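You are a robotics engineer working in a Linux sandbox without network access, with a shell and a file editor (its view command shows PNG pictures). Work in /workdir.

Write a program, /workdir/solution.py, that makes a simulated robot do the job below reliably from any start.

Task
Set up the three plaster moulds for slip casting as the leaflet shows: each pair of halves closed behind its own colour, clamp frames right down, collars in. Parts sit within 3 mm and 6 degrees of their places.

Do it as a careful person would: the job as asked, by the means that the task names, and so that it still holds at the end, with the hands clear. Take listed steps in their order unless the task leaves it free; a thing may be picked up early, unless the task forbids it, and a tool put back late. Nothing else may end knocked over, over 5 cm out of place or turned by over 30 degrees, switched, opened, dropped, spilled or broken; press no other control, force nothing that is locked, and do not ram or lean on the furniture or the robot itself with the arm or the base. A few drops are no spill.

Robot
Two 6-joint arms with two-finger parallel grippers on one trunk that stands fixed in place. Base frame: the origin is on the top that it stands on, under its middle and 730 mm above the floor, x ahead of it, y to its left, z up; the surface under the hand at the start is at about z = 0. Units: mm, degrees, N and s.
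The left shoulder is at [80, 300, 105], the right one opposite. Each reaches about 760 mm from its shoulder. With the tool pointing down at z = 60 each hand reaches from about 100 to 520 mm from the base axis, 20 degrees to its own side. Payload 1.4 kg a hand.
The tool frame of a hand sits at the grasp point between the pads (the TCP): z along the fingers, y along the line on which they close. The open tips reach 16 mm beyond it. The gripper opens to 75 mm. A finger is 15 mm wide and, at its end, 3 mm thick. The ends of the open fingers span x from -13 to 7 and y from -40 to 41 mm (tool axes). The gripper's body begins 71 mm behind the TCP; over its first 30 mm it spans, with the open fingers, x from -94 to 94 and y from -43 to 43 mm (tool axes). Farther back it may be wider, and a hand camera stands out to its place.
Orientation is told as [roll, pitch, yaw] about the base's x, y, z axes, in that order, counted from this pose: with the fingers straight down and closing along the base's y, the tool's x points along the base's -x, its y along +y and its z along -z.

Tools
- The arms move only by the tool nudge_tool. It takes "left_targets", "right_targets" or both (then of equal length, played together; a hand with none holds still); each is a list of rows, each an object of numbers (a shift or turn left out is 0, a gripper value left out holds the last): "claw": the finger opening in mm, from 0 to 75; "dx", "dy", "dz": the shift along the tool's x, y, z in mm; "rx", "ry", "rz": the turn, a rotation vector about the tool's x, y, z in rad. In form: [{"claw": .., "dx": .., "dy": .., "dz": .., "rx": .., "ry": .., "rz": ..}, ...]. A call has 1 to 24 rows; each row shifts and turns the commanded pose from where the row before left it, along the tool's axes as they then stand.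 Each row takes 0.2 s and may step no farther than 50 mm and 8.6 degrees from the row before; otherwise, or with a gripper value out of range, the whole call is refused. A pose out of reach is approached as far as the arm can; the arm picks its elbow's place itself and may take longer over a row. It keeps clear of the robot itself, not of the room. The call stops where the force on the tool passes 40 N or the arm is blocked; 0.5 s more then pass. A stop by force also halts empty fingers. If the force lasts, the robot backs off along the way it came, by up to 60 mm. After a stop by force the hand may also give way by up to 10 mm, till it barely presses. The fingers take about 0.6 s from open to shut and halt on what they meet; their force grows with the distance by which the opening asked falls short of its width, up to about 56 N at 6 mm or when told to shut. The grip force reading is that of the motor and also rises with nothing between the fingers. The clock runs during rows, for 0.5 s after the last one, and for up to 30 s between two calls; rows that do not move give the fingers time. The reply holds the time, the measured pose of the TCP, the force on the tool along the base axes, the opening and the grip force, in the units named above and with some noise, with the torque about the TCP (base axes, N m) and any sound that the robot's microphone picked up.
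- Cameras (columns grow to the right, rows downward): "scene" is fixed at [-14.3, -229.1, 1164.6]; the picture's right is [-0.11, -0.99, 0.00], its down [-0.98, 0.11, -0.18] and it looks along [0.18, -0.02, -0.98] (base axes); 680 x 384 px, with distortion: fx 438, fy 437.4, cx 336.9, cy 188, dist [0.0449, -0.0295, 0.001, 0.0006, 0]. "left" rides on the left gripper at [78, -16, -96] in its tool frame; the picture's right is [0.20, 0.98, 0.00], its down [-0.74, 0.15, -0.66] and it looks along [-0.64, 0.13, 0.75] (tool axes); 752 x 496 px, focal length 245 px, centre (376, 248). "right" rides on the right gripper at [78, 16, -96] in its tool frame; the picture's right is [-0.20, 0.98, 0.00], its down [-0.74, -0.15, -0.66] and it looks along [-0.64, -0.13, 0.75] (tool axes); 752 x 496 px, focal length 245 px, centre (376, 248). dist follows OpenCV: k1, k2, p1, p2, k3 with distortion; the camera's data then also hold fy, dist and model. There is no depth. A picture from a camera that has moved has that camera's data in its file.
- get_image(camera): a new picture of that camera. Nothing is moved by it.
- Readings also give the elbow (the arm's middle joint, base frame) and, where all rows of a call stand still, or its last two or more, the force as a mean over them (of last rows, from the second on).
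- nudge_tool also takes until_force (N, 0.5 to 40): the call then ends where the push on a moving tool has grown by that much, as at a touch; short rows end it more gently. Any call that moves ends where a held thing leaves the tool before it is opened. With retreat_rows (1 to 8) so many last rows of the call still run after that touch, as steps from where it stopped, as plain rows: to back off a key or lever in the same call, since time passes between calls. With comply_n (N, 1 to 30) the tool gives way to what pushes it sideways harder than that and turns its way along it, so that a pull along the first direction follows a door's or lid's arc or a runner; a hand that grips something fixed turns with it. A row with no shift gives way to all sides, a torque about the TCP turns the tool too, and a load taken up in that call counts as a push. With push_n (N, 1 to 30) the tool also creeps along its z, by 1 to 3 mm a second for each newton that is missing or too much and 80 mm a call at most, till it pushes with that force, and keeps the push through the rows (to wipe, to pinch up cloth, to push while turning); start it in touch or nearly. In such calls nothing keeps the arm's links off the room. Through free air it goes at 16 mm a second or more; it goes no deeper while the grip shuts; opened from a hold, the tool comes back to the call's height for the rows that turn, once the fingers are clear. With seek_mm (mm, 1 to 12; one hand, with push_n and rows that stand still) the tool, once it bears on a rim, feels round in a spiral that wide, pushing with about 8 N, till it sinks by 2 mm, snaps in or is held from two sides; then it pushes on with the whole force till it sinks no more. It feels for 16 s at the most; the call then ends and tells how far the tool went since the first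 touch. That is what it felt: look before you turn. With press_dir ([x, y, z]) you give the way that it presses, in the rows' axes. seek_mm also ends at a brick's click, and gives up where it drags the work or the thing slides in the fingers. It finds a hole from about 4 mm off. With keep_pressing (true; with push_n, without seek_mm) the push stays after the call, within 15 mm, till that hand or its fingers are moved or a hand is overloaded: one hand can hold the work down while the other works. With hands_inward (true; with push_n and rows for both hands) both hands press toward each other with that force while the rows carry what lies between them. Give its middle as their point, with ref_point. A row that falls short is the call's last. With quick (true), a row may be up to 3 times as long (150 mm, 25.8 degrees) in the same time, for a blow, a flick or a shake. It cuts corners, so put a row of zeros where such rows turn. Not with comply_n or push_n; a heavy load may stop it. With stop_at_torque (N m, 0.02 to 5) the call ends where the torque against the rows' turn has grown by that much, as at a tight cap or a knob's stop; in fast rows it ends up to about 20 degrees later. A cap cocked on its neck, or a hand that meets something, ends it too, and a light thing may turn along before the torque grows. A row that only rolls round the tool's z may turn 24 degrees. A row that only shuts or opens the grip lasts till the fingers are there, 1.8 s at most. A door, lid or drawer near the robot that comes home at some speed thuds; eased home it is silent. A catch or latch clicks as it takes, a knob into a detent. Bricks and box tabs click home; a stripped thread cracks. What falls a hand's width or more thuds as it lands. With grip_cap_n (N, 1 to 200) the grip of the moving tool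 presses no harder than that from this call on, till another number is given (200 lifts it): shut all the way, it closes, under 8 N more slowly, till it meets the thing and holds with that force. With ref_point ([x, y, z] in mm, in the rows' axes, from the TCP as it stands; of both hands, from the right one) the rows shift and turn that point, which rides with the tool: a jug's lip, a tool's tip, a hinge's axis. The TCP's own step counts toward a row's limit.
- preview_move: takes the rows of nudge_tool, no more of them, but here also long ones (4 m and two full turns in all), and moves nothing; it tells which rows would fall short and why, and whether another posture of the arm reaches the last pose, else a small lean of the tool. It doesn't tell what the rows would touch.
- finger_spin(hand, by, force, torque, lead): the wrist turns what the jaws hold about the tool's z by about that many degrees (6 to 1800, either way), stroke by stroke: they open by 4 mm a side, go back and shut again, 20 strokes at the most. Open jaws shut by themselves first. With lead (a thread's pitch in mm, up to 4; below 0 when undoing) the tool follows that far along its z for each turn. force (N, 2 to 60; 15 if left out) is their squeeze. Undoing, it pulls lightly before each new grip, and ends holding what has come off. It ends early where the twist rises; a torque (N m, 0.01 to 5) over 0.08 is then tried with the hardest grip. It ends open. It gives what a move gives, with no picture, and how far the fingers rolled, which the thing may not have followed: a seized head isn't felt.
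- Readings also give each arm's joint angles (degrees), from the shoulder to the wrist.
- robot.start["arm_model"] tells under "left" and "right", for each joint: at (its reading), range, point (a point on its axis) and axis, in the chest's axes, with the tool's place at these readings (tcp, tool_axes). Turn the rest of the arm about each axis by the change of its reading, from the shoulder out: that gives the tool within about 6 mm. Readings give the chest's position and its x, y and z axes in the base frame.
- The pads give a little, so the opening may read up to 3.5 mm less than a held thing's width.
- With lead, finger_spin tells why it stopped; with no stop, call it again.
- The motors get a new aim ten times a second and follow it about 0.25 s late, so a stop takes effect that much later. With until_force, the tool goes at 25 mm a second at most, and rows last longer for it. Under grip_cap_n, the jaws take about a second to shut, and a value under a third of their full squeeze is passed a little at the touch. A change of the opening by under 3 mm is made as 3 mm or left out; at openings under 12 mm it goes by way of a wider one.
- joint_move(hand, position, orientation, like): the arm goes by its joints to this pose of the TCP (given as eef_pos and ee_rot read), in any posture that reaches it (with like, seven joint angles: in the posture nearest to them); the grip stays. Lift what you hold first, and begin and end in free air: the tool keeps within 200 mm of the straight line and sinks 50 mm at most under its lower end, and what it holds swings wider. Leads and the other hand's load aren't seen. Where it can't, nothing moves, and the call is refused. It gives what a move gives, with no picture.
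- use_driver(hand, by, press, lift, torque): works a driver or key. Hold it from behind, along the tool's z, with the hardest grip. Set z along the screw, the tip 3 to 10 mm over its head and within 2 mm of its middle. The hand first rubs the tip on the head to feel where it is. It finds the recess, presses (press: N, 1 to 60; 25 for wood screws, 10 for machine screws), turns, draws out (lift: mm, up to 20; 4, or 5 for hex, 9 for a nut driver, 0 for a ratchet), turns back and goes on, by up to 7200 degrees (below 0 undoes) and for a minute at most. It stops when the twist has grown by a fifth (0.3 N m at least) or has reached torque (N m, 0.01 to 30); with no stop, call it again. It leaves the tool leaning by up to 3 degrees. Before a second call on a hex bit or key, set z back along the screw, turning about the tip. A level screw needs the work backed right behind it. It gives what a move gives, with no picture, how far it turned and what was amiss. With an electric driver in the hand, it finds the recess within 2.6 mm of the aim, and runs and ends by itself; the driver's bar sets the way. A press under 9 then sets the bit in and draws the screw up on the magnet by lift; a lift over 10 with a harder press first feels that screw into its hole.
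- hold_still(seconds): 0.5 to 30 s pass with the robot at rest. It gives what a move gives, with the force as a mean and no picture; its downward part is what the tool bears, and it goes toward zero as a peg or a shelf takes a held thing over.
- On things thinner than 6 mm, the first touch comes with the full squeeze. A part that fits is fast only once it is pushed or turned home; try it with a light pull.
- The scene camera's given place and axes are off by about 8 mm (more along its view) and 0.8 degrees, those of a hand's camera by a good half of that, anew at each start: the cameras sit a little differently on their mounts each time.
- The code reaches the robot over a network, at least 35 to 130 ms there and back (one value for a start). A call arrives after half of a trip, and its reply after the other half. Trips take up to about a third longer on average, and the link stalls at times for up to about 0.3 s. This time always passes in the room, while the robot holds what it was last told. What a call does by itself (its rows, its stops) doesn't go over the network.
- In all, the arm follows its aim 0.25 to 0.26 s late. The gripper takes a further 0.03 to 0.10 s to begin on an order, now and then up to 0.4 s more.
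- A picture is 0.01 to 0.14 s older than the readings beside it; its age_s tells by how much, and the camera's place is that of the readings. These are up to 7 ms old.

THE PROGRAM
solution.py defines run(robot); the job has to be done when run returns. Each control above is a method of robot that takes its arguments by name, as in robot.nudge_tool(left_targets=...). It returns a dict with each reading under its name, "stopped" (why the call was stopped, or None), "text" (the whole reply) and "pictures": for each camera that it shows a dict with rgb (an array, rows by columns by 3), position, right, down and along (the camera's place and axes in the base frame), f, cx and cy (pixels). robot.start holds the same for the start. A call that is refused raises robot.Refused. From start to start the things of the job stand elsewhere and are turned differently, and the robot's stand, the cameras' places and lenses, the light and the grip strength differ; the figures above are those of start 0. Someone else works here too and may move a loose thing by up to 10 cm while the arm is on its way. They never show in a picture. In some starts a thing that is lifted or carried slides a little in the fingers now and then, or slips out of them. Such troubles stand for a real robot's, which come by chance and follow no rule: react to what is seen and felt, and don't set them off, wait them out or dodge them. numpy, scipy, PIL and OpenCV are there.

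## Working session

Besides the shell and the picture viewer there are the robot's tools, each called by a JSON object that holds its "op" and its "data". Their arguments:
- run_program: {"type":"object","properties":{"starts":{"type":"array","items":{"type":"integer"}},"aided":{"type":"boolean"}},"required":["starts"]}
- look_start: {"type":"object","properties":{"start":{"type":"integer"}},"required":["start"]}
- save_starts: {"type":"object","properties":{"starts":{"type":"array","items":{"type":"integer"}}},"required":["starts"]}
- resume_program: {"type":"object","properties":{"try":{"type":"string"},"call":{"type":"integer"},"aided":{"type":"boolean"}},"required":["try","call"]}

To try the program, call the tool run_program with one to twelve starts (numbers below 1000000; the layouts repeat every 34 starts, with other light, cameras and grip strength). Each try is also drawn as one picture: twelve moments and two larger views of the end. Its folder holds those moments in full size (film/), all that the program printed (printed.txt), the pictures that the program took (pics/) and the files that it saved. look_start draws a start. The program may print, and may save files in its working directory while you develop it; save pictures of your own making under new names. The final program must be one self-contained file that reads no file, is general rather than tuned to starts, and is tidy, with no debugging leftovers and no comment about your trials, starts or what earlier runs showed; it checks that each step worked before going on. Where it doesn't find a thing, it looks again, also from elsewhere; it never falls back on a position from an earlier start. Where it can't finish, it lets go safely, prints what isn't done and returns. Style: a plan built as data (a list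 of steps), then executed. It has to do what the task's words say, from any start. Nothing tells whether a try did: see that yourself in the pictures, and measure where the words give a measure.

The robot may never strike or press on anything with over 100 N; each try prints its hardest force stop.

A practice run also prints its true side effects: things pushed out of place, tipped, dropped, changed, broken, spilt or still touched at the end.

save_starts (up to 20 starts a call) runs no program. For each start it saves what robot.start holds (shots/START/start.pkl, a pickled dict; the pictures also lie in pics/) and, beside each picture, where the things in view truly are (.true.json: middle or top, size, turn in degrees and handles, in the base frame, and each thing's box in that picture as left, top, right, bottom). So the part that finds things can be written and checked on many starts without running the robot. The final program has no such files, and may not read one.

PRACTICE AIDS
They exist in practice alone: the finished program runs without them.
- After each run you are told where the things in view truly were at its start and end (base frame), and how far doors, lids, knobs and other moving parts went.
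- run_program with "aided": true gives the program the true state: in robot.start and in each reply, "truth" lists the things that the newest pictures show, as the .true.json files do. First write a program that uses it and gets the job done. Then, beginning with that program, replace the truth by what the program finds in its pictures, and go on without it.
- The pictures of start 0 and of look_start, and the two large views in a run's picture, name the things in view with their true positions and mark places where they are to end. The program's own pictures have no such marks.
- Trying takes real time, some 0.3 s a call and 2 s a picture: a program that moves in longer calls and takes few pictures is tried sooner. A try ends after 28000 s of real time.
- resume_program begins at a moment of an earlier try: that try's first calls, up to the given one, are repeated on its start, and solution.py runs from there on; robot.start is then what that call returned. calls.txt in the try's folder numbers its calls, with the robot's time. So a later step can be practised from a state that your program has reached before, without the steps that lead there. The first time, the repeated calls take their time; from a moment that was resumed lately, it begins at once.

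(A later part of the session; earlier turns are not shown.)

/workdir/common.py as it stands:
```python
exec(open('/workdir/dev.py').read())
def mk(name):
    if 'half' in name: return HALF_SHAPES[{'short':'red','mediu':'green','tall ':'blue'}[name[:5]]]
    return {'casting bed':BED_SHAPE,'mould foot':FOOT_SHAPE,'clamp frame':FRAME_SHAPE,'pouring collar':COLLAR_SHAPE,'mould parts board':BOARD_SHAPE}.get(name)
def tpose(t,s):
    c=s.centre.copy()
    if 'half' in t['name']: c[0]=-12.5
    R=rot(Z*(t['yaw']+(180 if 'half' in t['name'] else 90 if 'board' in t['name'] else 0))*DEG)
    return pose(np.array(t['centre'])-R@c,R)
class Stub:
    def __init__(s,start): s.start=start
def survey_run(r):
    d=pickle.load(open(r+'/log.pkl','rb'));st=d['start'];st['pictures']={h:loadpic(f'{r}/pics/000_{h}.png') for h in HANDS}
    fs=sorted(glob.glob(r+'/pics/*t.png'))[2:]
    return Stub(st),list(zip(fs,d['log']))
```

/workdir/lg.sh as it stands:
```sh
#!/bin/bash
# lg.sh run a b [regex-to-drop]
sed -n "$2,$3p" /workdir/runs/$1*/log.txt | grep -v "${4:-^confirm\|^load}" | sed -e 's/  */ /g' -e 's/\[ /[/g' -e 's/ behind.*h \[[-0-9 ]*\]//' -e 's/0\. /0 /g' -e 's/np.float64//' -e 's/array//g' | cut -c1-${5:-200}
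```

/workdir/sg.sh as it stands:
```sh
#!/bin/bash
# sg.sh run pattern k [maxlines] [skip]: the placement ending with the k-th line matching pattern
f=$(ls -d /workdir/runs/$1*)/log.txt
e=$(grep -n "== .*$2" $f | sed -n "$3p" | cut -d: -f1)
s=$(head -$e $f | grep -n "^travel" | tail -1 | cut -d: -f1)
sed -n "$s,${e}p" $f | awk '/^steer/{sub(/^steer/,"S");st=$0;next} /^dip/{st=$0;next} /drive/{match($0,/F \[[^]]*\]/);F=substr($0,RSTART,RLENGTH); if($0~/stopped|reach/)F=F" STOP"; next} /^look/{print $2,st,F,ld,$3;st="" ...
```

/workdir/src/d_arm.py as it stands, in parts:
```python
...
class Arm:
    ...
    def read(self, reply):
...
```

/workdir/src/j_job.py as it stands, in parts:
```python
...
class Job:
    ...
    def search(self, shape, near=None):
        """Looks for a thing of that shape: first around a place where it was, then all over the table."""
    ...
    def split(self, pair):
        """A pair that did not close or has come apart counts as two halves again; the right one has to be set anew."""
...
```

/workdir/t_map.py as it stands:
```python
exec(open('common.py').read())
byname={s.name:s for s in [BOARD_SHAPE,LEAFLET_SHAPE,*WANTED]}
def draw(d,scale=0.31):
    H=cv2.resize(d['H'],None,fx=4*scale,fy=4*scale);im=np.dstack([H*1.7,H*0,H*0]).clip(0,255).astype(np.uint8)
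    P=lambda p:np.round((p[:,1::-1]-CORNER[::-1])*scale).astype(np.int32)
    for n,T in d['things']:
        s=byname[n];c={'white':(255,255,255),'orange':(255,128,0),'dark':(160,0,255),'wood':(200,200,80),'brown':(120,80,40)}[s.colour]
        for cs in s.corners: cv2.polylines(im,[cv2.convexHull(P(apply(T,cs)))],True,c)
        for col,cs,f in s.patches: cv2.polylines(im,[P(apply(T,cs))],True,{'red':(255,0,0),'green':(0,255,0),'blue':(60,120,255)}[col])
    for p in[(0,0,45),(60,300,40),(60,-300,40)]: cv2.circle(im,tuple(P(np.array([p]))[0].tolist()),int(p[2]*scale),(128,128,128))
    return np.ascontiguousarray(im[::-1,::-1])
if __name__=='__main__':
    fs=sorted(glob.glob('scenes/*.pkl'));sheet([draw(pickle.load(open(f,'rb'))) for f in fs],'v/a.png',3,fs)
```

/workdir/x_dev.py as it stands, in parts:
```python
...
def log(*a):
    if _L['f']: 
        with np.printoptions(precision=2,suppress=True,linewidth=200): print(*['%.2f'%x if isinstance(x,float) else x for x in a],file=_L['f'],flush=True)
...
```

View /workdir/runs/017_start116/film.png

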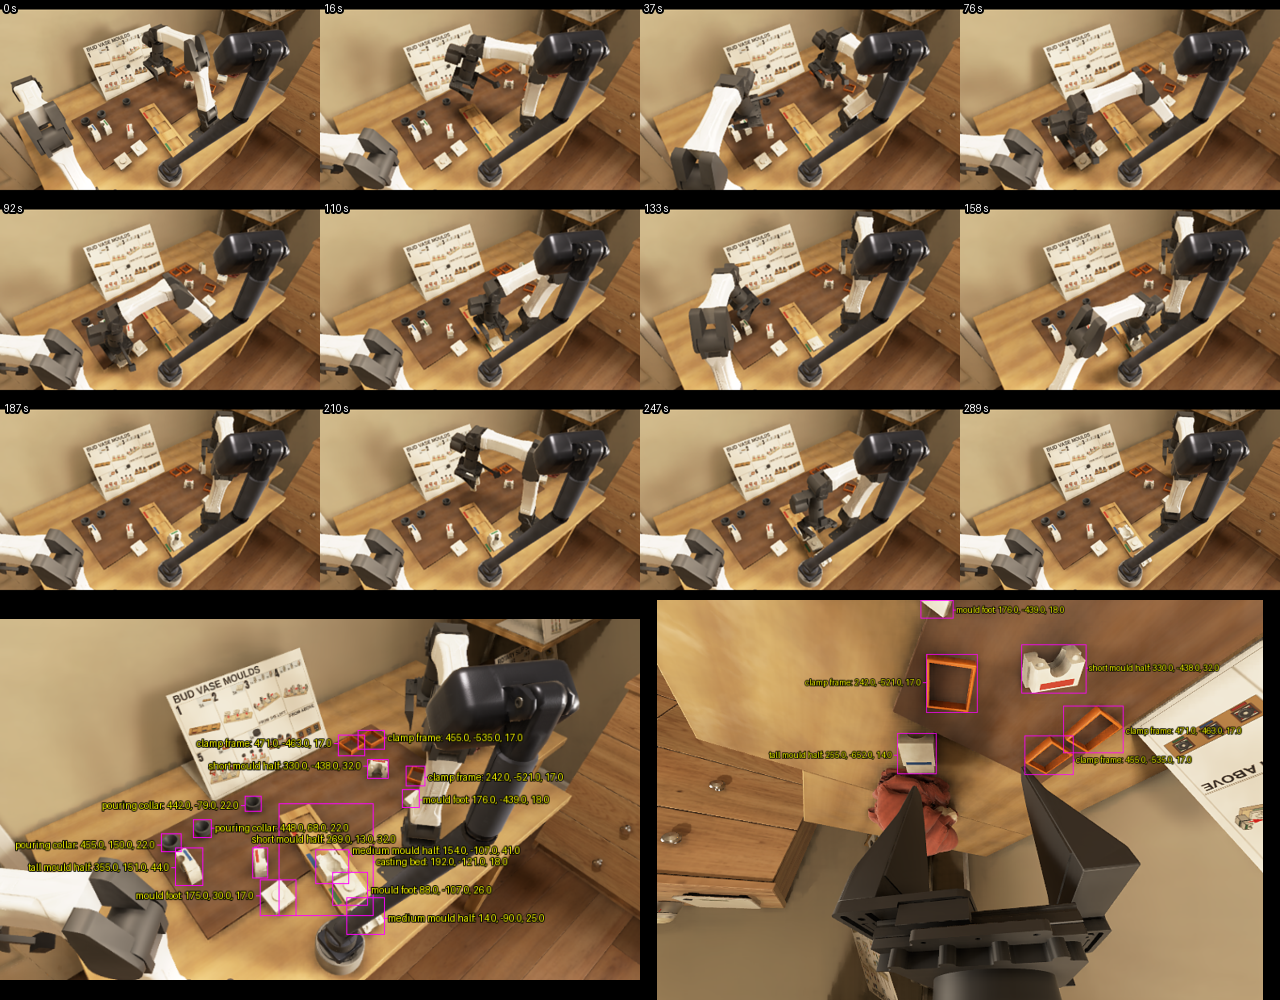

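```bash
cd /workdir; ./sg.sh 017_start116 "not where" 1 50; export OMP_NUM_THREADS=1 OPENBLAS_NUM_THREADS=1
```

```text
 == SLID [-0.9 0.5 2.0 0.1 9.6 -0.1]
65 F [0 0 0] L0.41 bed:91
66 S [7.6 6.1 -15.5 2.0 0 -0.2] [-2.19 -0.34 3.78 -5.05 0.06 -1.99] F [-1 2 1] L0.33 bed:89
 aligned [-1.3 2.0 1.6 0.6 -0.1 0.2]
 landing 0 [1.5 1.8 -1.9 0.6 0 0.2]
67 S [1.8 2.4 0 1.3 -0.1 0.2] [0 0 0 -0.45 0.49 -0.17] F [0 1 0] L0.33 bed:90
 == SLID [5.8 0.7 -6.7 0.1 14.4 -0.2]
68 S [1.6 2.4 0 1.3 0 0.1] [0 0 0 -0.47 0.46 -0.1 ] F [-1 1 1] L0.45 bed:90
69 S [1.6 2.4 0 1.2 0 0] [0 0 0 -0.5 0.47 0.03] F [-1 1 1] L0.34 bed:88
70 S [0.9 2.4 0 1.1 0.2 -0.1] [0 0 0 -0.54 0.28 0.15] F [-1 0 1] L0.33 bed:90
71 S [1.0 2.5 0 1.0 0.2 -0.1] [0 0 0 -0.55 0.28 0.13] F [0 -1 0] L0.33 bed:90
 aligned [1.0 2.6 0 1.0 0.2 -0.1]
 == SLID [8.2 0.3 -5.4 0.2 11.1 -0.3]
72 dip 4.80 F [-2 -2 9] L0.41 bed:91
73 dip 5.30 F [-1 -2 10] L0.35 bed:90
 landing 1 [0.5 2.3 -1.1 1.4 0.5 0]
74 S [0.8 3.4 1.9 2.5 0.3 0] [-0.6 -2.07 0.95 -1.23 -0.33 -0.6 ] F [-1 0 2] L0.36 bed:91
 == SLID [3.0 0.4 -4.4 0.2 13.7 -0.1]
75 S [0.9 2.9 0 0.2 -0.1 0.1] [0 0 0 -0.58 0.24 -0.08] F [-2 1 1] L0.43 bed:90
76 S [0.9 2.9 0 0.1 -0.1 0] [0 0 0 -0.58 0.26 -0.04] F [-1 -1 2] L0.35 bed:90
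 == SLID [-3.7 -0.1 1.1 0.2 13.2 -0.3]
77 S [0.9 2.8 0 0.1 -0.1 0] [0 0 0 -0.58 0.26 0.01] F [-2 0 2] L0.48 bed:88
78 S [4.6 1.6 0 1.3 13.1 -0.2] [-15.53 2.26 -1.57 4.03 -13.43 -15.73] F [-2 -3 -1] L0.49 bed:64
 aligned [1.0 1.8 0 -0.2 0.2 0.2]
79 dip 4.30 F [-2 -4 2] L0.46 bed:67
80 dip 5.40 F [-1 -3 3] L0.47 bed:66
 landing 2 [1.1 1.3 -0.7 1.0 -0.1 0.1]
81 F [0 0 -1] green:33
 == TROUBLE the green half is not where it was
```

```bash
cd /workdir; export OMP_NUM_THREADS=1 OPENBLAS_NUM_THREADS=1; grep -n "== DO right" runs/017_start116/log.txt | cut -c1-20; n=$(grep -n "== DO right" runs/017_start116/log.txt | cut -d: -f1); ./lg.sh 017_start116 $n $((n+32)) '^xx\|drive' 170; python vw.py 017_start116 58,60,63,64,65,66,72,78 120 4 fit
```

```text
206:== DO right half
== DO right half of the green mould right True 6.00 [388. -612. 36.] 10
travel left [([101., -103., 135.]), ([251., 491., 205.]), ([251., 491., 205.])]
travel right [([252., -492., 204.]), ([376., -603., 137.]), ([376., -603., 137.])]
look 60 green:93 board:88 frame:95 red:78 frame:93 blue:77 foot:90
confirm 0.94 1.71
steer [7.2 -5.3 -34.0 -0.9 -0.1 -0.5] [0.42 0.23 7.43 -8.28 0.71 0.81] 
look 61 green:93 board:86 frame:98 red:80 frame:94 blue:78 foot:95
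confirm 0.94 1.50
aligned [2.2 2.3 0.3 -0.3 -0.2 0.5]
steer [7.5 -0.2 -51.1 -0.3 -0.2 0.5] [0.64 1.39 9.55 -11.19 0.04 0.1 ] 
look 62 green:88 board:86 frame:94 frame:81
confirm 0.88 1.13
steer [-0.5 -0.9 -2.6 0.2 -0.2 0.1] [0 0.38 0 -0.15 0.31 -0.08] 
look 63 green:89 board:92 frame:93 frame:80
aligned [-0.2 -0.8 0.7 0.1 -0.6 0.1]
closed 58.50 [0.9 -0.1 0.5 -19.5 -0.3 0.0]
closed 57.70 [0.9 -0.1 0.5 -19.5 -0.3 0.0]
== SLID [2.9 -1.4 -4.0 0.4 14.5 0.2]
load 0.39 [2.9 -1.4 -4.0 0.4 14.5 0.2]
look 64 board:93 frame:92 red:90 frame:89 blue:93
travel right [([383., -606., 170.]), ([59., -111., 170.]), ([59., -111., 95.])]
== SLID [-0.9 0.5 2.0 0.1 9.6 -0.1]
load 0.41 [-0.9 0.5 2.0 0.1 9.6 -0.1]
look 65 bed:91 green:87 foot:74
```

View /workdir/v/a.png

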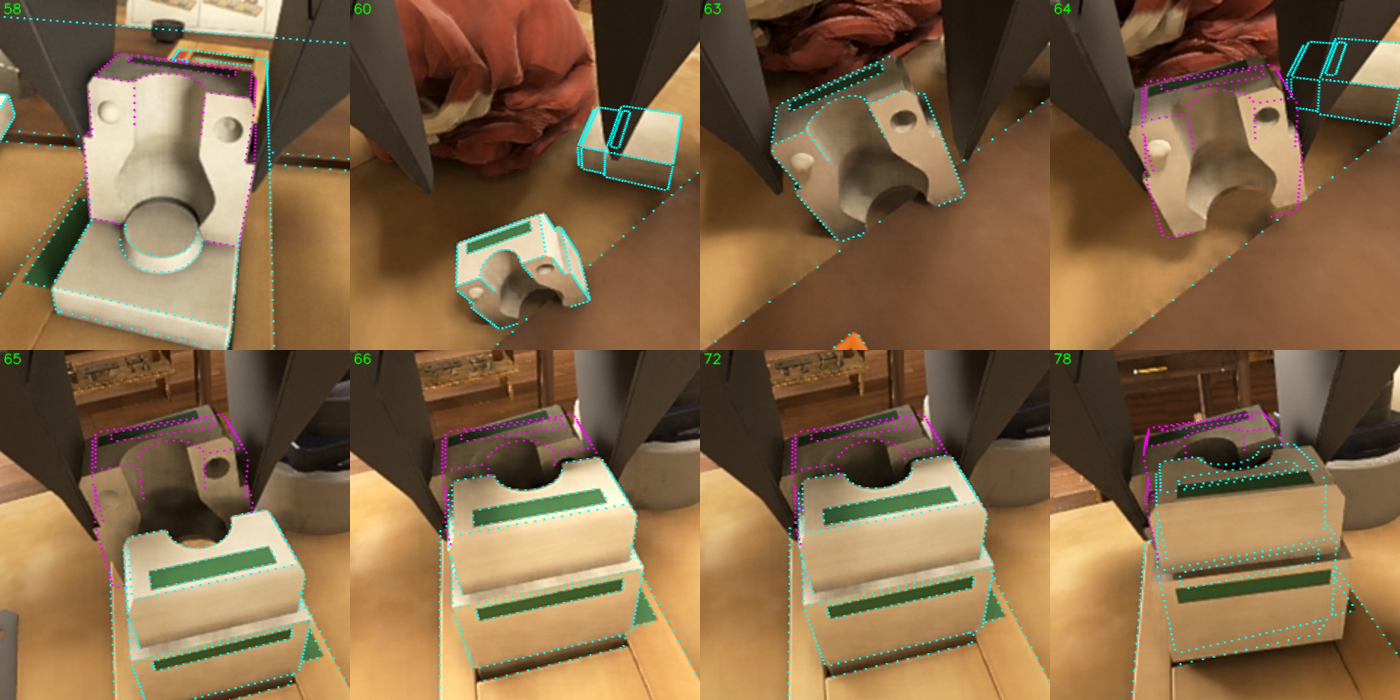

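```bash
cd /workdir; export OMP_NUM_THREADS=1 OPENBLAS_NUM_THREADS=1; cat > t_slant.py <<'EOF'
import glob,re,numpy as np
rows=[]
for f in sorted(glob.glob('runs/01[4-9]*/log.txt')+glob.glob('runs/0[2-9]*/log.txt')):
    L=open(f).read().split('\n');what=''
    for i,l in enumerate(L):
        if l.startswith('== DO'): what=l[6:]
        if l.startswith('closed'):
            w=float(l.split()[1]);e=[float(x) for x in re.search(r'\[(.*)\]',l).group(1).split()]
            nxt=[x for x in L[i+1:i+8] if x.startswith('load')][:1];w2=[re.search(r' w([\d.]+)',x).group(1) for x in L[i+1:i+3] if 'drive' in x][:1]
            sup=float(nxt[0].split()[1]) if nxt else -1
            rows.append(sup)
            if abs(e[3])>4 or abs(e[5])>4 or sup<0.72: print(f[5:17],what[:60],w,w2,e,nxt[0][5:] if nxt else '')
print(len(rows),np.percentile(rows,[5,25,50,75]))
EOF
python t_slant.py | cut -c1-210
```

```text
Traceback (most recent call last):
  File "/workdir/t_slant.py", line 10, in <module>
    sup=float(nxt[0].split()[1]) if nxt else -1
        ~~~~~^^^^^^^^^^^^^^^^^^^
ValueError: could not convert string to float: '[0.87]'
```

```bash
cd /workdir; sed -i "s/float(nxt\[0\].split()\[1\])/float(nxt[0].split()[1].strip('[],'))/" t_slant.py; python t_slant.py | cut -c1-210
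```

```text
015_start102 foot of the blue mould left True 1.80 [178. 161.  18.] 10 55.4 ['7.5'] [-0.1, 0.0, -0.0, -0.0, 0.2, 0.0] 
016_start105 frame of the green mould left True 1.20 [239. 181.  94.] 10 57.3 ['57.3'] [-0.3, 0.0, -1.0, 0.6, -1.3, -0.2] 0.70 [0.3 0.3 -0.1 -0.3 0.5 0.2]
016_start105 frame of the blue mould left True 1.70 [237. 180.  94.] 10 57.3 ['57.3'] [0.2, -0.3, -0.7, 0.2, 0.1, 0.7] 0.71 [-0.2 0.1 -0.5 -0.1 -0.1 -0.1]
016_start112 right half of the red mould right True 7.90 [ 163. -378.   3 57.5 ['57.5'] [0.3, 0.6, -0.3, -10.4, -0.0, -0.5] 0.62 [0.6 -0.3 -2.4 2.9 -1.3 -3.5]
016_start112 frame of the blue mould right True 0.70 [ 450. -338.   17.]  57.5 ['57.5'] [0.4, 0.5, 0.6, -0.1, 1.1, 0.0] 0.71 [-0.7 -0.4 -1.6 0.2 -0.1 -0.0]
016_start119 right half of the red mould right True 0.30 [332. -37.  32.] 55.6 ['55.6'] [-1.0, -0.9, -0.7, -0.8, -0.5, 0.5] 0.71 [-0.6 -0.1 -1.1 0.3 0.5 -0.2]
016_start121 right half of the green mould left False 7.30 [426. 478.  14 55.6 ['55.6'] [1.6, -0.4, 0.5, 0.1, 0.7, 0.2] 0.71 [-0.0 0.1 -0.0 0.0 -0.3 -0.0]
016_start121 frame of the green mould left True 1.20 [336.  94.  86.] 10 57.1 ['57.1'] [0.0, 0.2, -0.6, -0.7, -0.4, 0.3] 0.71 [-0.2 0.1 0.0 0.1 -0.2 -0.1]
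017_start102 foot of the green mould right True 1.60 [ 390. -636.   23.]  55.4 ['55.4'] [0.3, -0.1, -0.6, 0.1, 0.1, -0.3] 0.66 [-0.3 0.0 -0.3 -0.1 -0.2 0.1]
017_start102 foot of the green mould right True 0.30 [ 202. -291.   21.]  55.4 ['55.4'] [-0.1, 0.2, 0.1, 0.5, 0.4, 0.3] 0.57 [-0.0 -0.1 -0.3 0.1 -0.4 -0.1]
017_start102 foot of the green mould right True 2.80 [ 201. -284.   21.]  55.4 ['55.4'] [0.2, -0.6, -0.2, 0.6, 0.6, -0.0] 0.62 [-0.5 -0.1 -0.2 -0.1 -0.2 0.1]
017_start105 left half of the blue mould left True 1.50 [335. 542.  44.]  55.6 ['55.6'] [1.0, 0.2, 1.9, -0.9, 0.3, 0.0] 0.71 [0.3 -0.2 0.2 0.4 0.2 0.0]
017_start116 right half of the green mould right True 6.00 [ 388. -612.   58.5 ['57.7'] [0.9, -0.1, 0.5, -19.5, -0.3, 0.0] 0.39 [2.9 -1.4 -4.0 0.4 14.5 0.2]
017_start116 right half of the green mould right True 6.00 [ 388. -612.   57.7 ['57.4'] [0.9, -0.1, 0.5, -19.5, -0.3, 0.0] 0.39 [2.9 -1.4 -4.0 0.4 14.5 0.2]
017_start117 closed pair of the red mould left True 1.00 [183. 324.  62.] 49.5 [] [0.3, 0.5, -0.9, 0.0, -0.3, 0.0] 0.69 [-0.8 -0.2 -0.2 0.2 0.1 -0.2]
017_start130 right half of the green mould left True 4.60 [229. -57.  38. 55.4 ['55.4'] [-0.7, -0.3, -1.0, 0.3, 0.2, 0.5] 0.64 [0.2 -0.0 0.3 -0.1 0.1 -0.0]
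205 [0.71 0.78 0.84 0.88]
```

```bash
cd /workdir; n=$(grep -n "no free way" runs/017_start115/log.txt | head -1| cut -d: -f1); ./lg.sh 017_start115 $((n-14)) $((n+2)) '^xx\|drive' 330; ./sg.sh 017_start115 "UNDO closed" 1 42
```

```text
steer [-2.9 -3.0 1.2 -1.1 0.1 -0.5] [0 0 0 -0.57 1.09 0.28] 
look 65 green:84 board:90 foot:88 frame:93 blue:93 red:87 frame:59
aligned [-2.1 -0.6 2.2 -0.5 -0.2 -0.1]
steer [-2.1 -0.6 -43.4 -0.5 -0.2 -0.1] [-0.43 0.29 9.45 -10.32 -0.15 -0.34] 
look 66 green:79 board:80 foot:79 frame:89 red:79
confirm 0.80 2.20
aligned [-1.0 -0.4 -1.2 0.0 -0.4 0.1]
closed 55.50 [0.3 0.9 -1.3 0.4 -0.1 0.0]
load 0.81 [-0.3 0.1 -1.0 -0.1 0.3 0.1]
look 67 board:86 foot:84 frame:93 blue:89 red:83
== TROUBLE there is no free way
== PUT AWAY [114. -126. 0.]
141 F [0 0 1] L0.73 bed:91
142 S [1.7 -0.5 -14.7 -0.1 -1.3 0.1] [-0.98 -1.21 4.05 -3.53 -1.27 -0.7 ] F [1 -1 0] L0.77 bed:89
143 S [-1.0 -1.3 0 -0.4 0.1 -0.5] [0 0 0 -0.15 0.53 0.32] F [0 0 0] L0.79 bed:87
 aligned [-0.5 0 0 0.1 0.2 -0.3]
144 dip 10.30 F [0 0 1] L0.72 bed:65
 sinking 0 [-0.7 3.0 -18.2 -1.4 -1.8 0.2]
 == SLID [1.1 0.1 -0.4 -0.2 4.9 -0.3]
145 S [-0.7 3.0 -8.0 -1.4 -1.8 0.2] [-0.72 -3.24 3.49 -2.26 -1.02 -0.7 ] F [0 0 7] L0.75 bed:68
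 sinking 1 [-2.5 3.1 -17.8 -0.9 -4.1 -0.1]
 == SLID [1.2 0 -1.4 -0.2 6.2 0.1]
146 S [-2.5 3.1 -11.0 -0.9 -4.1 -0.1] [-4.85 -4.48 4.79 -2.49 -4.59 -3.44] F [0 1 9] L0.76 bed:73
 sinking 2 [-2.1 3.6 -20.2 -0.7 -3.1 0]
147 S [-2.2 3.5 -7.0 -0.7 -3.1 0] [-4.15 -3.46 3.28 -0.08 -3.79 -2.97] 4 F [0 1 9] L0.75 bed:76
 sinking 3 [-3.0 4.3 -24.0 1.9 0.4 0]
148 S [-2.9 3.8 2.4 0.4 -0.3 0] [0 -1.65 0 1.17 0.31 -0.1 ] F [1 0 6] L0.78 bed:71
149 S [-1.5 3.2 0 2.3 0.5 0.7] [-1.11 2.1 -1.23 1.92 -1.21 -1.52] F [0 0 2] L0.75 bed:74
150 S [-0.4 2.2 2.4 -0.7 -0.5 0.5] [0 -1.38 0 0.61 -0.24 -0.42] F [1 0 -1] L0.76 bed:78
151 S [1.6 -1.3 2.3 -1.0 -1.1 0.1] [0 -0.74 0 -0.41 -0.32 0.08] F [2 0 0] L0.77 bed:66
152 S [0.2 -0.9 2.5 -0.2 0.3 -0.3] [0 -0.87 0 -0.22 0.09 0.36] F [-1 -1 -1] L0.79 bed:72
 aligned [0.1 -0.8 0 1.4 1.5 0.6]
153 dip 7.60 F [-1 2 2] L0.74 bed:71
 sinking 1 [-2.6 1.5 -21.6 -0.1 1.6 0.4]
154 S [-2.7 1.5 -5.0 -0.1 1.6 0.4] [0 1.58 0 0.92 0.85 -0.98] 2 F [-2 1 5] L0.72 bed:65
 sinking 2 [-4.3 3.7 -22.8 -0.7 1.4 -0.3]
155 S [-4.4 3.6 -7.0 -0.7 1.4 -0.3] [1.23 -1.86 1.89 0.44 2.61 0.52] 4 F [-2 -2 6] L0.74 bed:68
 sinking 3 [-3.3 2.9 -23.5 1.2 1.2 -0.7]
156 S [-2.6 2.0 2.9 -0.4 0.5 -0.7] [0 -1.7 0 0.72 0.61 0.51] F [-1 -2 4] L0.74 bed:70
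157 S [-1.2 0.4 2.6 0.4 0.2 -0.3] [0 -1.18 0 0.24 0.33 0.29] F [0 -1 3] L0.77 bed:74
158 S [1.2 -4.6 3.0 0.4 0.2 0] [-0.32 1.97 -1.24 -0.12 -0.13 -0.33] F [0 1 0] L0.72 bed:79
159 S [-1.7 -2.2 4.5 -1.2 0.4 -0.2] [0 -1.94 0 -0.2 0.7 -0.13] F [1 1 -2] L0.74 bed:82
160 S [1.6 0 3.3 0.7 -0.3 0.1] [-0.16 1.02 -1.09 0.63 -0.6 0.08] F [1 0 -3] L0.77 bed:68
 aligned [3.4 -4.4 5.5 -1.3 -0.4 -0.1]
161 dip 3.70 F [-1 0 1] L0.77 bed:85
 sinking 1 [3.0 -3.0 -21.2 -0.8 0 -0.3]
162 S [2.8 -3.0 -5.0 -0.8 0 -0.3] [1.27 -0.33 1.45 -2.72 0.71 1.46] 2 F [0 0 4] L0.73 bed:79
 sinking 0 [-2.6 1.9 -20.0 1.1 1.1 -0.3]
163 S [-2.9 1.9 -3.0 1.1 1.1 -0.3] [0 0.8 0 0.65 0.61 0.07] F [-1 0 5] L0.76 bed:82
 sinking 1 [-2.7 1.8 -20.3 0.9 1.3 -0.2]
164 S [-2.9 1.7 -5.0 0.9 1.3 -0.2] [0 1.54 0 0.95 0.94 -0.21] 2 F [0 0 5] L0.73 bed:82
 sinking 2 [-4.2 3.2 -19.7 0.8 1.4 -0.4]
165 S [-4.4 3.2 -7.0 0.8 1.4 -0.4] [0 2.12 0 1.81 1.45 -0.3 ] 4 F [-1 0 8] L0.74 bed:69
 sinking 3 [-7.4 5.7 -20.2 0.3 1.6 -0.6]
```

```bash
cd /workdir; export OMP_NUM_THREADS=1 OPENBLAS_NUM_THREADS=1; python vw.py 017_start115 141,143,144,145,147,152,153,161 130 4 fit
```

```text
(no output)
```

View /workdir/v/a.png

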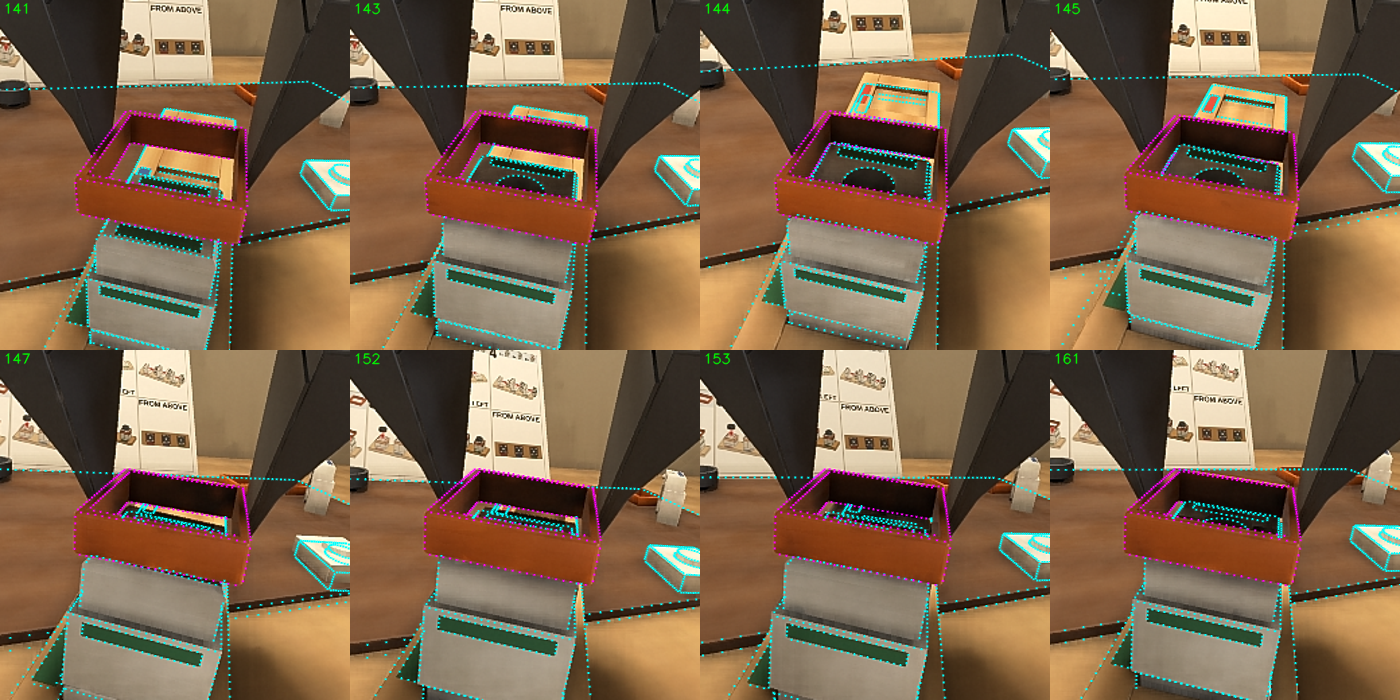

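```bash
cd /workdir; ./sg.sh 017_start110 "RESULT frame" 1 22; echo; ./sg.sh 017_start121 "RESULT frame" 1 22; echo;  ./sg.sh 017_start130 "RESULT frame" 2 22
```

```text
73 F [0 3 1] L0.84 bed:88
74 S [2.8 0.5 -11.4 1.2 0.4 -0.4] [-0.79 -0.91 3.67 -3.89 -0.71 -0.22] F [0 2 0] L0.83 bed:88
75 S [-2.5 1.4 0 0.2 0.5 0.7] [0 0 0 -0.14 -0.97 -0.52] F [0 3 1] L0.83 bed:87
 aligned [-0.1 -0.4 0 -0.2 -0.4 0.1]
76 dip 9.80 F [-1 -1 1] L0.83 bed:87
 sinking 0 [-0.6 -1.0 -15.2 1.0 -0.6 0.1]
77 S [-0.6 -1.0 -8.0 1.0 -0.6 0.1] [0.29 -1.26 3.39 -3.22 0.41 0.1 ] F [2 4 2] L0.79 bed:86
 sinking 0 [-0.7 -1.3 -5.6 0.4 -0.3 0.2]
78 S [-0.7 -1.3 -8.0 0.4 -0.3 0.2] [0.2 -0.62 2.62 -2.46 0.18 0 ] F [0 3 2] L0.89 bed:86
 sinking 0 [-1.0 -1.7 0.9 -0.3 0.1 0.2]
79 F [1 0 -2] frame:87
 == RESULT frame of the green mould [-0.2 0.8 -0.3 -1.0 0 0.2] ['[0.3 3.3 0.5 0.5 -0.1 0.2]']

84 F [1 4 0] L0.78 bed:91
85 S [4.8 -2.8 -12.5 0.8 0 -0.3] [-0.94 -1.22 4.4 -3.96 -0.28 -0.55] F [1 3 2] L0.78 bed:90
86 S [-3.0 -0.1 0 0 0.3 0.4] [0 0 0 0.24 -0.95 -0.29] F [1 3 0] L0.78 bed:90
87 S [-0.3 1.0 0 0 -0.6 0.1] [0 0 0 -0.16 -0.17 -0.07] F [0 3 0] L0.78 bed:89
88 S [-0.7 0.7 0 -0.2 -0.8 -0.2] [0 0 0 -0.1 -0.19 0.29] F [2 3 1] L0.77 bed:89
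89 S [-0.3 -0.6 0 -0.5 -1.0 -0.3] [0 0 0 0.15 0.02 0.28] F [1 3 1] L0.78 bed:90
 aligned [-0.2 0.2 0 -0.5 -1.0 -0.2]
90 dip 9.30 F [0 -1 1] L0.72 bed:89
 sinking 0 [0.2 0 -19.2 0 -1.2 -0.2]
91 S [0.2 0 -8.0 0 -1.2 -0.2] [0 1.42 0 -0.14 0.07 0.18] F [0 1 0] L0.68 bed:90
 sinking 0 [0 -0.7 -11.6 1.0 -1.4 -0.1]
92 S [0 -0.7 -8.0 1.0 -1.4 -0.1] [0.55 -1.35 3.62 -3.6 1.17 0.56] F [1 3 1] L0.84 bed:91
 sinking 0 [-0.3 -0.5 -3.0 0 -0.4 0.4]
93 S [-0.3 -0.5 -5.5 0 -0.4 0.4] [0 0.99 0 0.04 -0.15 -0.36] F [-1 -1 2] L0.86 bed:91
 sinking 0 [0.4 -1.0 0.9 0.4 -0.9 0.2]
94 F [-1 0 -1] frame:80
 == RESULT frame of the red mould [0 -0.5 -1.4 1.3 0.1 0.1] ['[0 -2.7 0 -0.1 0 0.1]']

157 F [-1 -2 1] L0.81 bed:91
158 S [-2.2 -1.8 -11.2 -2.0 0.8 1.0] [0.36 -1.55 3.25 -3.64 0.86 -0.62] F [-1 -3 1] L0.84 bed:90
159 S [-1.9 1.2 0 -0.4 0.1 -0.5] [0 0 0 0.28 0.67 0.43] F [0 -1 1] L0.83 bed:91
160 S [-0.2 -1.7 0 -0.5 -0.6 -0.2] [0 0 0 -0.37 0.12 0.2 ] F [0 0 2] L0.85 bed:91
161 S [0.5 -0.9 0 -0.1 -0.9 0.1] [0 0 0 -0.2 -0.17 -0.08] F [0 -1 1] L0.85 bed:90
162 S [-0.5 0.9 0 0.3 -0.6 0.3] [0 0 0 0.19 0.06 -0.35] F [1 -2 1] L0.84 bed:91
 aligned [-0.5 0.8 0 0.3 -0.6 0.1]
163 dip 9.80 F [0 -1 0] L0.80 bed:90
 sinking 0 [0.6 0.1 -17.6 -2.0 -0.6 -0.1]
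164 S [0.1 0.1 -8.0 -2.0 -0.6 -0.1] [-0.51 -1.97 2.91 -2.93 -0.56 -0.4 ] F [1 -2 1] L0.78 bed:90
 sinking 0 [0.9 0.8 -9.4 -0.4 0.2 -0.1]
165 S [0.8 0.8 -8.0 -0.4 0.2 -0.1] [0.44 -0.47 2.07 -2.05 0.24 0.56] F [-1 -2 1] L0.76 bed:90
 sinking 0 [0.2 1.3 -1.6 -0.2 0.2 0]
166 S [0.4 1.3 -4.1 -0.2 0.2 0] [0.27 -0.43 1.2 -1.01 0.18 0.29] F [-2 -2 2] L0.90 bed:90
 sinking 0 [0.2 1.3 1.2 0.2 0.2 -0.1]
167 F [1 0 -2] frame:89
 == RESULT frame of the green mould [0.8 -1.0 -1.3 0.3 0.4 0.6] ['[0.7 -2.9 0.3 -0.3 0.1 0.7]']
```

```bash
cd /workdir; export OMP_NUM_THREADS=1 OPENBLAS_NUM_THREADS=1; grep -n "^look 7[5-9]\|^look 8[01]" runs/017_start110/log.txt | cut -c1-120; python vw.py 017_start110 75,78,79,80,81,72 75 3 post
```

```text
299:look 75 bed:87 green:72 board:89 foot:81 red:83
304:look 76 bed:87 green:80 board:91 foot:85 red:86
309:look 77 bed:86 green:81 board:89 foot:78 red:83
314:look 78 bed:86 green:81 board:90 foot:81 red:84
319:look 79 frame:87 bed:87 board:91 green:82 foot:82 red:84
324:look 80 bed:88 frame:83 green:83 board:90 foot:63
329:look 81 bed:91 frame:79 green:81 board:96 foot:56 blue:86
```

View /workdir/v/a.png

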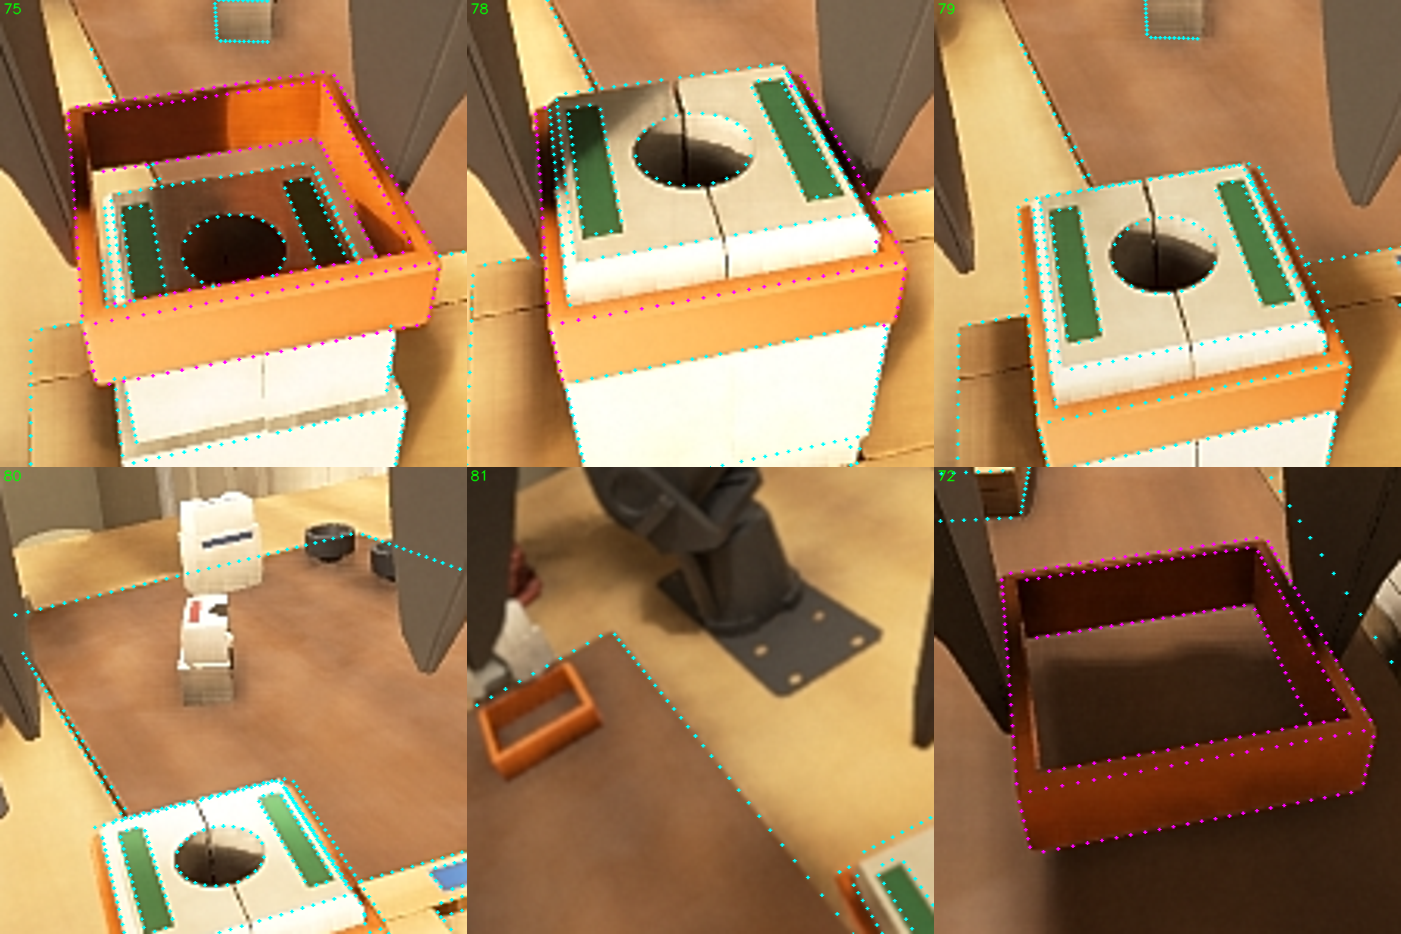

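```bash
cd /workdir; cat t_plan.py; echo ------; cat fake.py; echo -----; cat common.py | head -40
```

```text
exec(open('t_map.py').read().split("if __name__")[0]);import sys,copy
rb,_=survey_run('runs/009_start102');ARMS=[Arm(rb,h) for h in HANDS]
def scene(d):
    W=World(ARMS);W.errors=d['errors'];S=Sight(None,W)
    for n,T in d['things']: W.add(byname[n],T,spread(1,1))
    S.board,S.leaflet=W.things[:2];S.cloth=d['H'];return W,S
def dry(d):
    W,S=scene(d);bed=[t for t in W.things if t.shape is BED_SHAPE][0];done={};out=[]
    for stage in leaflet_steps():
        todo=list(stage)
        while todo:
            opts=[];routers={}
            for st in todo:
                for t in W.things:
                    if t.shape is st.shape and t not in done.values():
                        r=routers.setdefault(t,None) or Router(S,t);routers[t]=r;goal=bed.pose@st.place
                        m=r.route(goal,ending(r,st,goal,[p for s,p in done.items() if s.colour==st.colour]))
                        if m: opts.append((m.cost,st,t,m))
            if not opts: out.append('FAIL:%s %s'%([str(s) for s in todo],[(desc(t),np.isfinite(r.first).any()) for t,r in routers.items()]));return out
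            c,st,t,m=min(opts,key=lambda o:o[0]);txt=''
            for k in range(5):
                txt+='%s%d'%(m.arm.hand[0],round(angle(m.grip.pose[:3,2],-Z)/DEG));t.pose=m.goal
                if m.final: break
                r=Router(S,t);goal=bed.pose@st.place;m=r.route(goal,ending(r,st,goal,[p for s,p in done.items() if s.colour==st.colour]))
            out.append('%s:%.0f'%(txt,c));done[st]=t;todo.remove(st)
        out.append('|')
    return out
def desc(t): return '%s(%d,%d t%d)'%(t.shape.name,*t.centre[:2],angle(t.pose[2,:3],Z)/DEG)
if __name__=='__main__':
    for f in sorted(glob.glob('scenes/*.pkl'))[int(sys.argv[1])::2]:
        t0=time.time();o=dry(pickle.load(open(f,'rb')));print(f[7:-4],'%.0fs'%(time.time()-t0),' '.join(o),flush=True)
------
# crude offline robot for code-path tests: fake.py start [slip_prob] [move_prob]
import sys
exec(open('/workdir/common.py').read())
COL={'white':(225,222,212),'orange':(225,120,35),'dark':(54,49,45),'wood':(205,175,115),'brown':(140,108,88),'red':(200,45,45),'green':(45,160,70),'blue':(50,90,200)}
class Refused(Exception): pass
class Fake:
    Refused=Refused
    def __init__(s,st,slip=0,move=0):
        r=f'/workdir/runs/009_start{st}';s.start=survey_run(r)[0].start;s.rng=np.random.default_rng(1);s.slip,s.move=slip,move
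        sc=pickle.load(open(f'/workdir/scenes/{st}.pkl','rb'))
        names={x.name:x for x in [*WANTED,BOARD_SHAPE,LEAFLET_SHAPE]}
        s.things=[[names[n],T.copy()] for n,T in sc['things']]
        s.L={h:Linkage(s.start['arm_model'][h],np.array(s.start['chest position'])) for h in HANDS}
        s.q={h:s.L[h].joints(s.start[f'{h}_joint angles']) for h in HANDS};s.cmd={h:s.L[h].tool(s.q[h]) for h in HANDS}
        s.mount={h:Arm(s,h).mount for h in HANDS};s.open={h:75. for h in HANDS};s.held={};s.clock=0
        s.nom={h:inv(s.cmd[h])@Picture(s.start['pictures'][h]).camera for h in HANDS}
        s.w=World([Arm(s,h) for h in HANDS])
    def true(s,h):
        a=s.w.arms[HANDS.index(h)];return s.w.tool(a,s.q[h])
    def reply(s):
        r=dict(stopped=None,text='',clock=s.clock)
        for h in HANDS:
            T=s.L[h].tool(s.q[h]);a=np.zeros(7);a[JOINTS]=(s.q[h]*s.L[h].signs+ZERO)/DEG
            r.update({f'{h}_grip_width':s.open[h],f'{h}_contact_force':[0,0,0],f'{h}_finger_force':0,f'{h}_eef_pos':T[:3,3],f'{h}_joint angles':a,f'{h}_ee_rot':Rotation.from_matrix(T[:3,:3]@TOOL_DOWN).as_euler('xyz',degrees=True)})
        return r
    def nudge_tool(s,**k):
        for h in HANDS:
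            rows=k.get(f'{h}_targets',[]);assert len(rows)<=24
            for row in rows:
                v=np.array([row.get(n,0) for n in('dx','dy','dz','rx','ry','rz')]);assert norm(v[:3])<=50 and norm(v[3:])<=8.6*DEG,v
                s.cmd[h]=s.cmd[h]@pose(v[:3],rot(v[3:]));q=s.L[h].solve(s.cmd[h]);assert s.L[h].room(q)>0,q/DEG
                b=np.array([.27,.97,.85,.58,.63,.52])*DEG*s.w.arms[HANDS.index(h)].burden(q);q0=s.q[h];s.q[h]=np.clip(s.q[h],q-b,q+b)
                T=s.true(h)
                if h in s.held:
                    t,G=s.held[h];bed=next(o[1] for o in s.things if o[0] is BED_SHAPE)
                    for st in sum(_all_steps(),[]):
                        if st.shape is t[0] and norm(((bed@st.place)-T@G)[:2,3])<5:
                            while ((T@G)-bed@st.place)[2,3]<0: s.q[h][1]-=.02*DEG;T=s.true(h)
                    t[1]=T@G
                    if s.rng.random()<s.slip: s.drop(h,True);s.open[h]=0;print('FAKE slip');return dict(s.reply(),stopped='left')
                if 'claw' in row:
                    if row['claw']<5:
                        s.open[h]=0.;t=min(s.things,key=lambda t:norm(apply(t[1],t[0].centre)-T[:3,3]) if t[0].radius<100 else 1e9)
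                        tw=[o for o in s.things if o[0] is t[0] and 'half' in t[0].name and norm(o[1][:3,3]-t[1][:3,3])<8]
                        if len(tw)==2 and abs(T[:3,1]@t[1][:3,0])>.9:
                            bed=next(o[1] for o in s.things if o[0] is BED_SHAPE);tw.sort(key=lambda o:-o[1][:3,0]@bed[:3,0]);t=tw[0];t[1][:3,3]=(t[1][:3,3]+tw[1][1][:3,3])/2
                            t[0]=PAIR_SHAPES[t[0].name.split()[0]];s.things=[o for o in s.things if o is not tw[1]]
                        if norm(apply(t[1],t[0].centre)-T[:3,3])<45:
                            G=inv(T)@t[1]
                            if t[0] is not COLLAR_SHAPE: ax=max([X,-X,Y,-Y],key=lambda a:G[1,:3]@a);c=apply(G,t[0].centre);G=pose(c)@pose(turn=aligning(G[:3,:3]@ax,Y))@pose(-c)@G
                            G[1,3]-=apply(G,t[0].centre)[1];s.held[h]=t,G;s.open[h]=49.3 if 'pair' in t[0].name else np.ptp(apply(G,t[0].outline)[:,1])-2;t[1]=T@G
                    else:
                        s.open[h]=row['claw']
                        if h in s.held: s.drop(h)
        s.clock+=.5+.2*max(len(k.get(f'{h}_targets',[])) for h in HANDS)
        if s.rng.random()<s.move:
            t=s.things[s.rng.integers(len(s.things))]
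            if t[0].radius<100 and t[1][2,3]<15 and not any(t is x[0] for x in s.held.values()):
                for _ in range(30):
                    T=stepped(t[1],np.r_[s.rng.uniform(-70,70,2),0,0,0,s.rng.uniform(-1,1)])
                    if on_board(s.things[0][1],T[:3,3])>40 and all(o is t or o[0] is BOARD_SHAPE or np.linalg.norm(apply(o[1],shape_points(o[0]))[:,:2]-T[:2,3],axis=1).min()>55 for o in s.things): T[2,3]=9+t[1][2,3]-apply(t[1],t[0].outline)[:,2].min();t[1]=T;print('FAKE moved',t[0].name);break
        return s.reply()
    def preview_move(s,**k): return dict(text='every row is in reach')
    def drop(s,h,slip=False):
        t,G=s.held.pop(h);sh,T=t;bed=next(o[1] for o in s.things if o[0] is BED_SHAPE)
        for st in sum(_all_steps(),[]):
            if st.shape is sh and not slip:
                e=min((offset(bed@st.place,T@tw) for tw in sh.twins),key=lambda e:norm(e[3:]))
                if norm(e[:2])<5 and norm(e[3:])<.2: t[1]=stepped(bed@st.place,e*[1,1,0,0,0,1]);return
        up=max(sh.ups,key=lambda a:T[2,:3]@a);T=pose(T[:3,3],aligning(T[:3,:3]@up,Z)@T[:3,:3])
        while any(o is not t and o[0] is not BOARD_SHAPE and np.linalg.norm(apply(o[1],shape_points(o[0]))[:,:2]-apply(T,sh.centre)[:2],axis=1).min()<(42 if slip else 20) for o in s.things): T[:2,3]+=s.rng.normal(0,10,2)
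        T[2,3]+=9*(on_board(s.things[0][1],T[:3,3])>0)-apply(T,sh.outline)[:,2].min();t[1]=T
    def get_image(s,camera):
        h=camera;C=s.true(h)@s.mount[h];back=inv(C);S=2;f=245*S;W,H=752*S,496*S
        im=np.full((H,W,3),(190,165,110),np.float32);zb=np.zeros((H,W),np.float32);light=unit((.3,.5,.8))
        def face(P,col,bias=1):
            P=apply(back,P);n=unit(np.cross(P[1]-P[0],P[2]-P[0]));d=n@P[0];Q=[]
            if abs(d)<1e-3: return
            for a,b in zip(P,np.roll(P,-1,0)):
                if a[2]>8: Q.append(a)
                if (a[2]>8)!=(b[2]>8): Q.append(a+(b-a)*(8-a[2])/(b[2]-a[2]))
            if len(Q)<3: return
            Q=np.array(Q);px=f*Q[:,:2]/Q[:,2:]+(W/2-.5,H/2-.5);lo=np.clip(px.min(0),0,(W,H)).astype(int);hi=np.clip(px.max(0)+2,0,(W,H)).astype(int)
            if (hi<=lo).any(): return
            m=np.zeros((hi-lo)[::-1],np.uint8);cv2.fillConvexPoly(m,((px-lo)*8).round().astype(np.int32),1,shift=3)
            iz=((n[0]*(np.arange(lo[0],hi[0],dtype=np.float32)-W/2+.5)/f)[None]+(n[1]*(np.arange(lo[1],hi[1],dtype=np.float32)-H/2+.5)/f+n[2])[:,None])/d*bias
            z=zb[lo[1]:hi[1],lo[0]:hi[0]];m=(m>0)&(iz>z);z[m]=iz[m];im[lo[1]:hi[1],lo[0]:hi[0]][m]=col
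        def solid(c,T,col):
            key=c.tobytes()
            if key not in _F:
                _F[key]=[]
                for pl in hull(c):
                    P=c[np.abs(c@pl[:3]+pl[3])<.05];u=unit(P[0]-P.mean(0));_F[key].append((P[np.argsort(np.arctan2((P-P.mean(0))@np.cross(pl[:3],u),(P-P.mean(0))@u))],pl))
            eye=apply(inv(T),C[:3,3])
            for P,pl in _F[key]:
                if eye@pl[:3]+pl[3]>0 and len(P)>2: face(apply(T,P),np.array(col)*(.72+.28*(T[:3,:3]@pl[:3])@light))
        for sh,T in s.things:
            for c in sh.corners: solid(c,T,COL[sh.colour])
            for col,P,n in sh.patches: face(apply(T,P),COL[col],1.002)
            if sh is COLLAR_SHAPE: face(apply(T,drum([(16.8,26)],20)),(24,21,19),1.002)
        for c in gripper_solids(round(s.open[h]))[:-1]: solid(c,s.true(h),(30,30,30))
        im=cv2.resize(im,(752,496),interpolation=cv2.INTER_AREA);N=s.L[h].tool(s.q[h])@s.nom[h]
        s.last=im.clip(0,255).astype(np.uint8)
        return dict(pictures={h:dict(rgb=s.last,f=245,cx=376,cy=248,position=N[:3,3],right=N[:3,0],down=N[:3,1],along=N[:3,2])})
_F={};_all_steps=leaflet_steps
if __name__=='__main__':
    a=sys.argv[1:]+[0,0];os.makedirs('/tmp/f'+a[0],exist_ok=True);os.chdir('/tmp/f'+a[0]);R=Fake(int(a[0]),float(a[1]),float(a[2]));run(R);print('clock',R.clock)
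-----
exec(open('/workdir/dev.py').read())
def mk(name):
    if 'half' in name: return HALF_SHAPES[{'short':'red','mediu':'green','tall ':'blue'}[name[:5]]]
    return {'casting bed':BED_SHAPE,'mould foot':FOOT_SHAPE,'clamp frame':FRAME_SHAPE,'pouring collar':COLLAR_SHAPE,'mould parts board':BOARD_SHAPE}.get(name)
def tpose(t,s):
    c=s.centre.copy()
    if 'half' in t['name']: c[0]=-12.5
    R=rot(Z*(t['yaw']+(180 if 'half' in t['name'] else 90 if 'board' in t['name'] else 0))*DEG)
    return pose(np.array(t['centre'])-R@c,R)
class Stub:
    def __init__(s,start): s.start=start
def survey_run(r):
    d=pickle.load(open(r+'/log.pkl','rb'));st=d['start'];st['pictures']={h:loadpic(f'{r}/pics/000_{h}.png') for h in HANDS}
    fs=sorted(glob.glob(r+'/pics/*t.png'))[2:]
    return Stub(st),list(zip(fs,d['log']))
```

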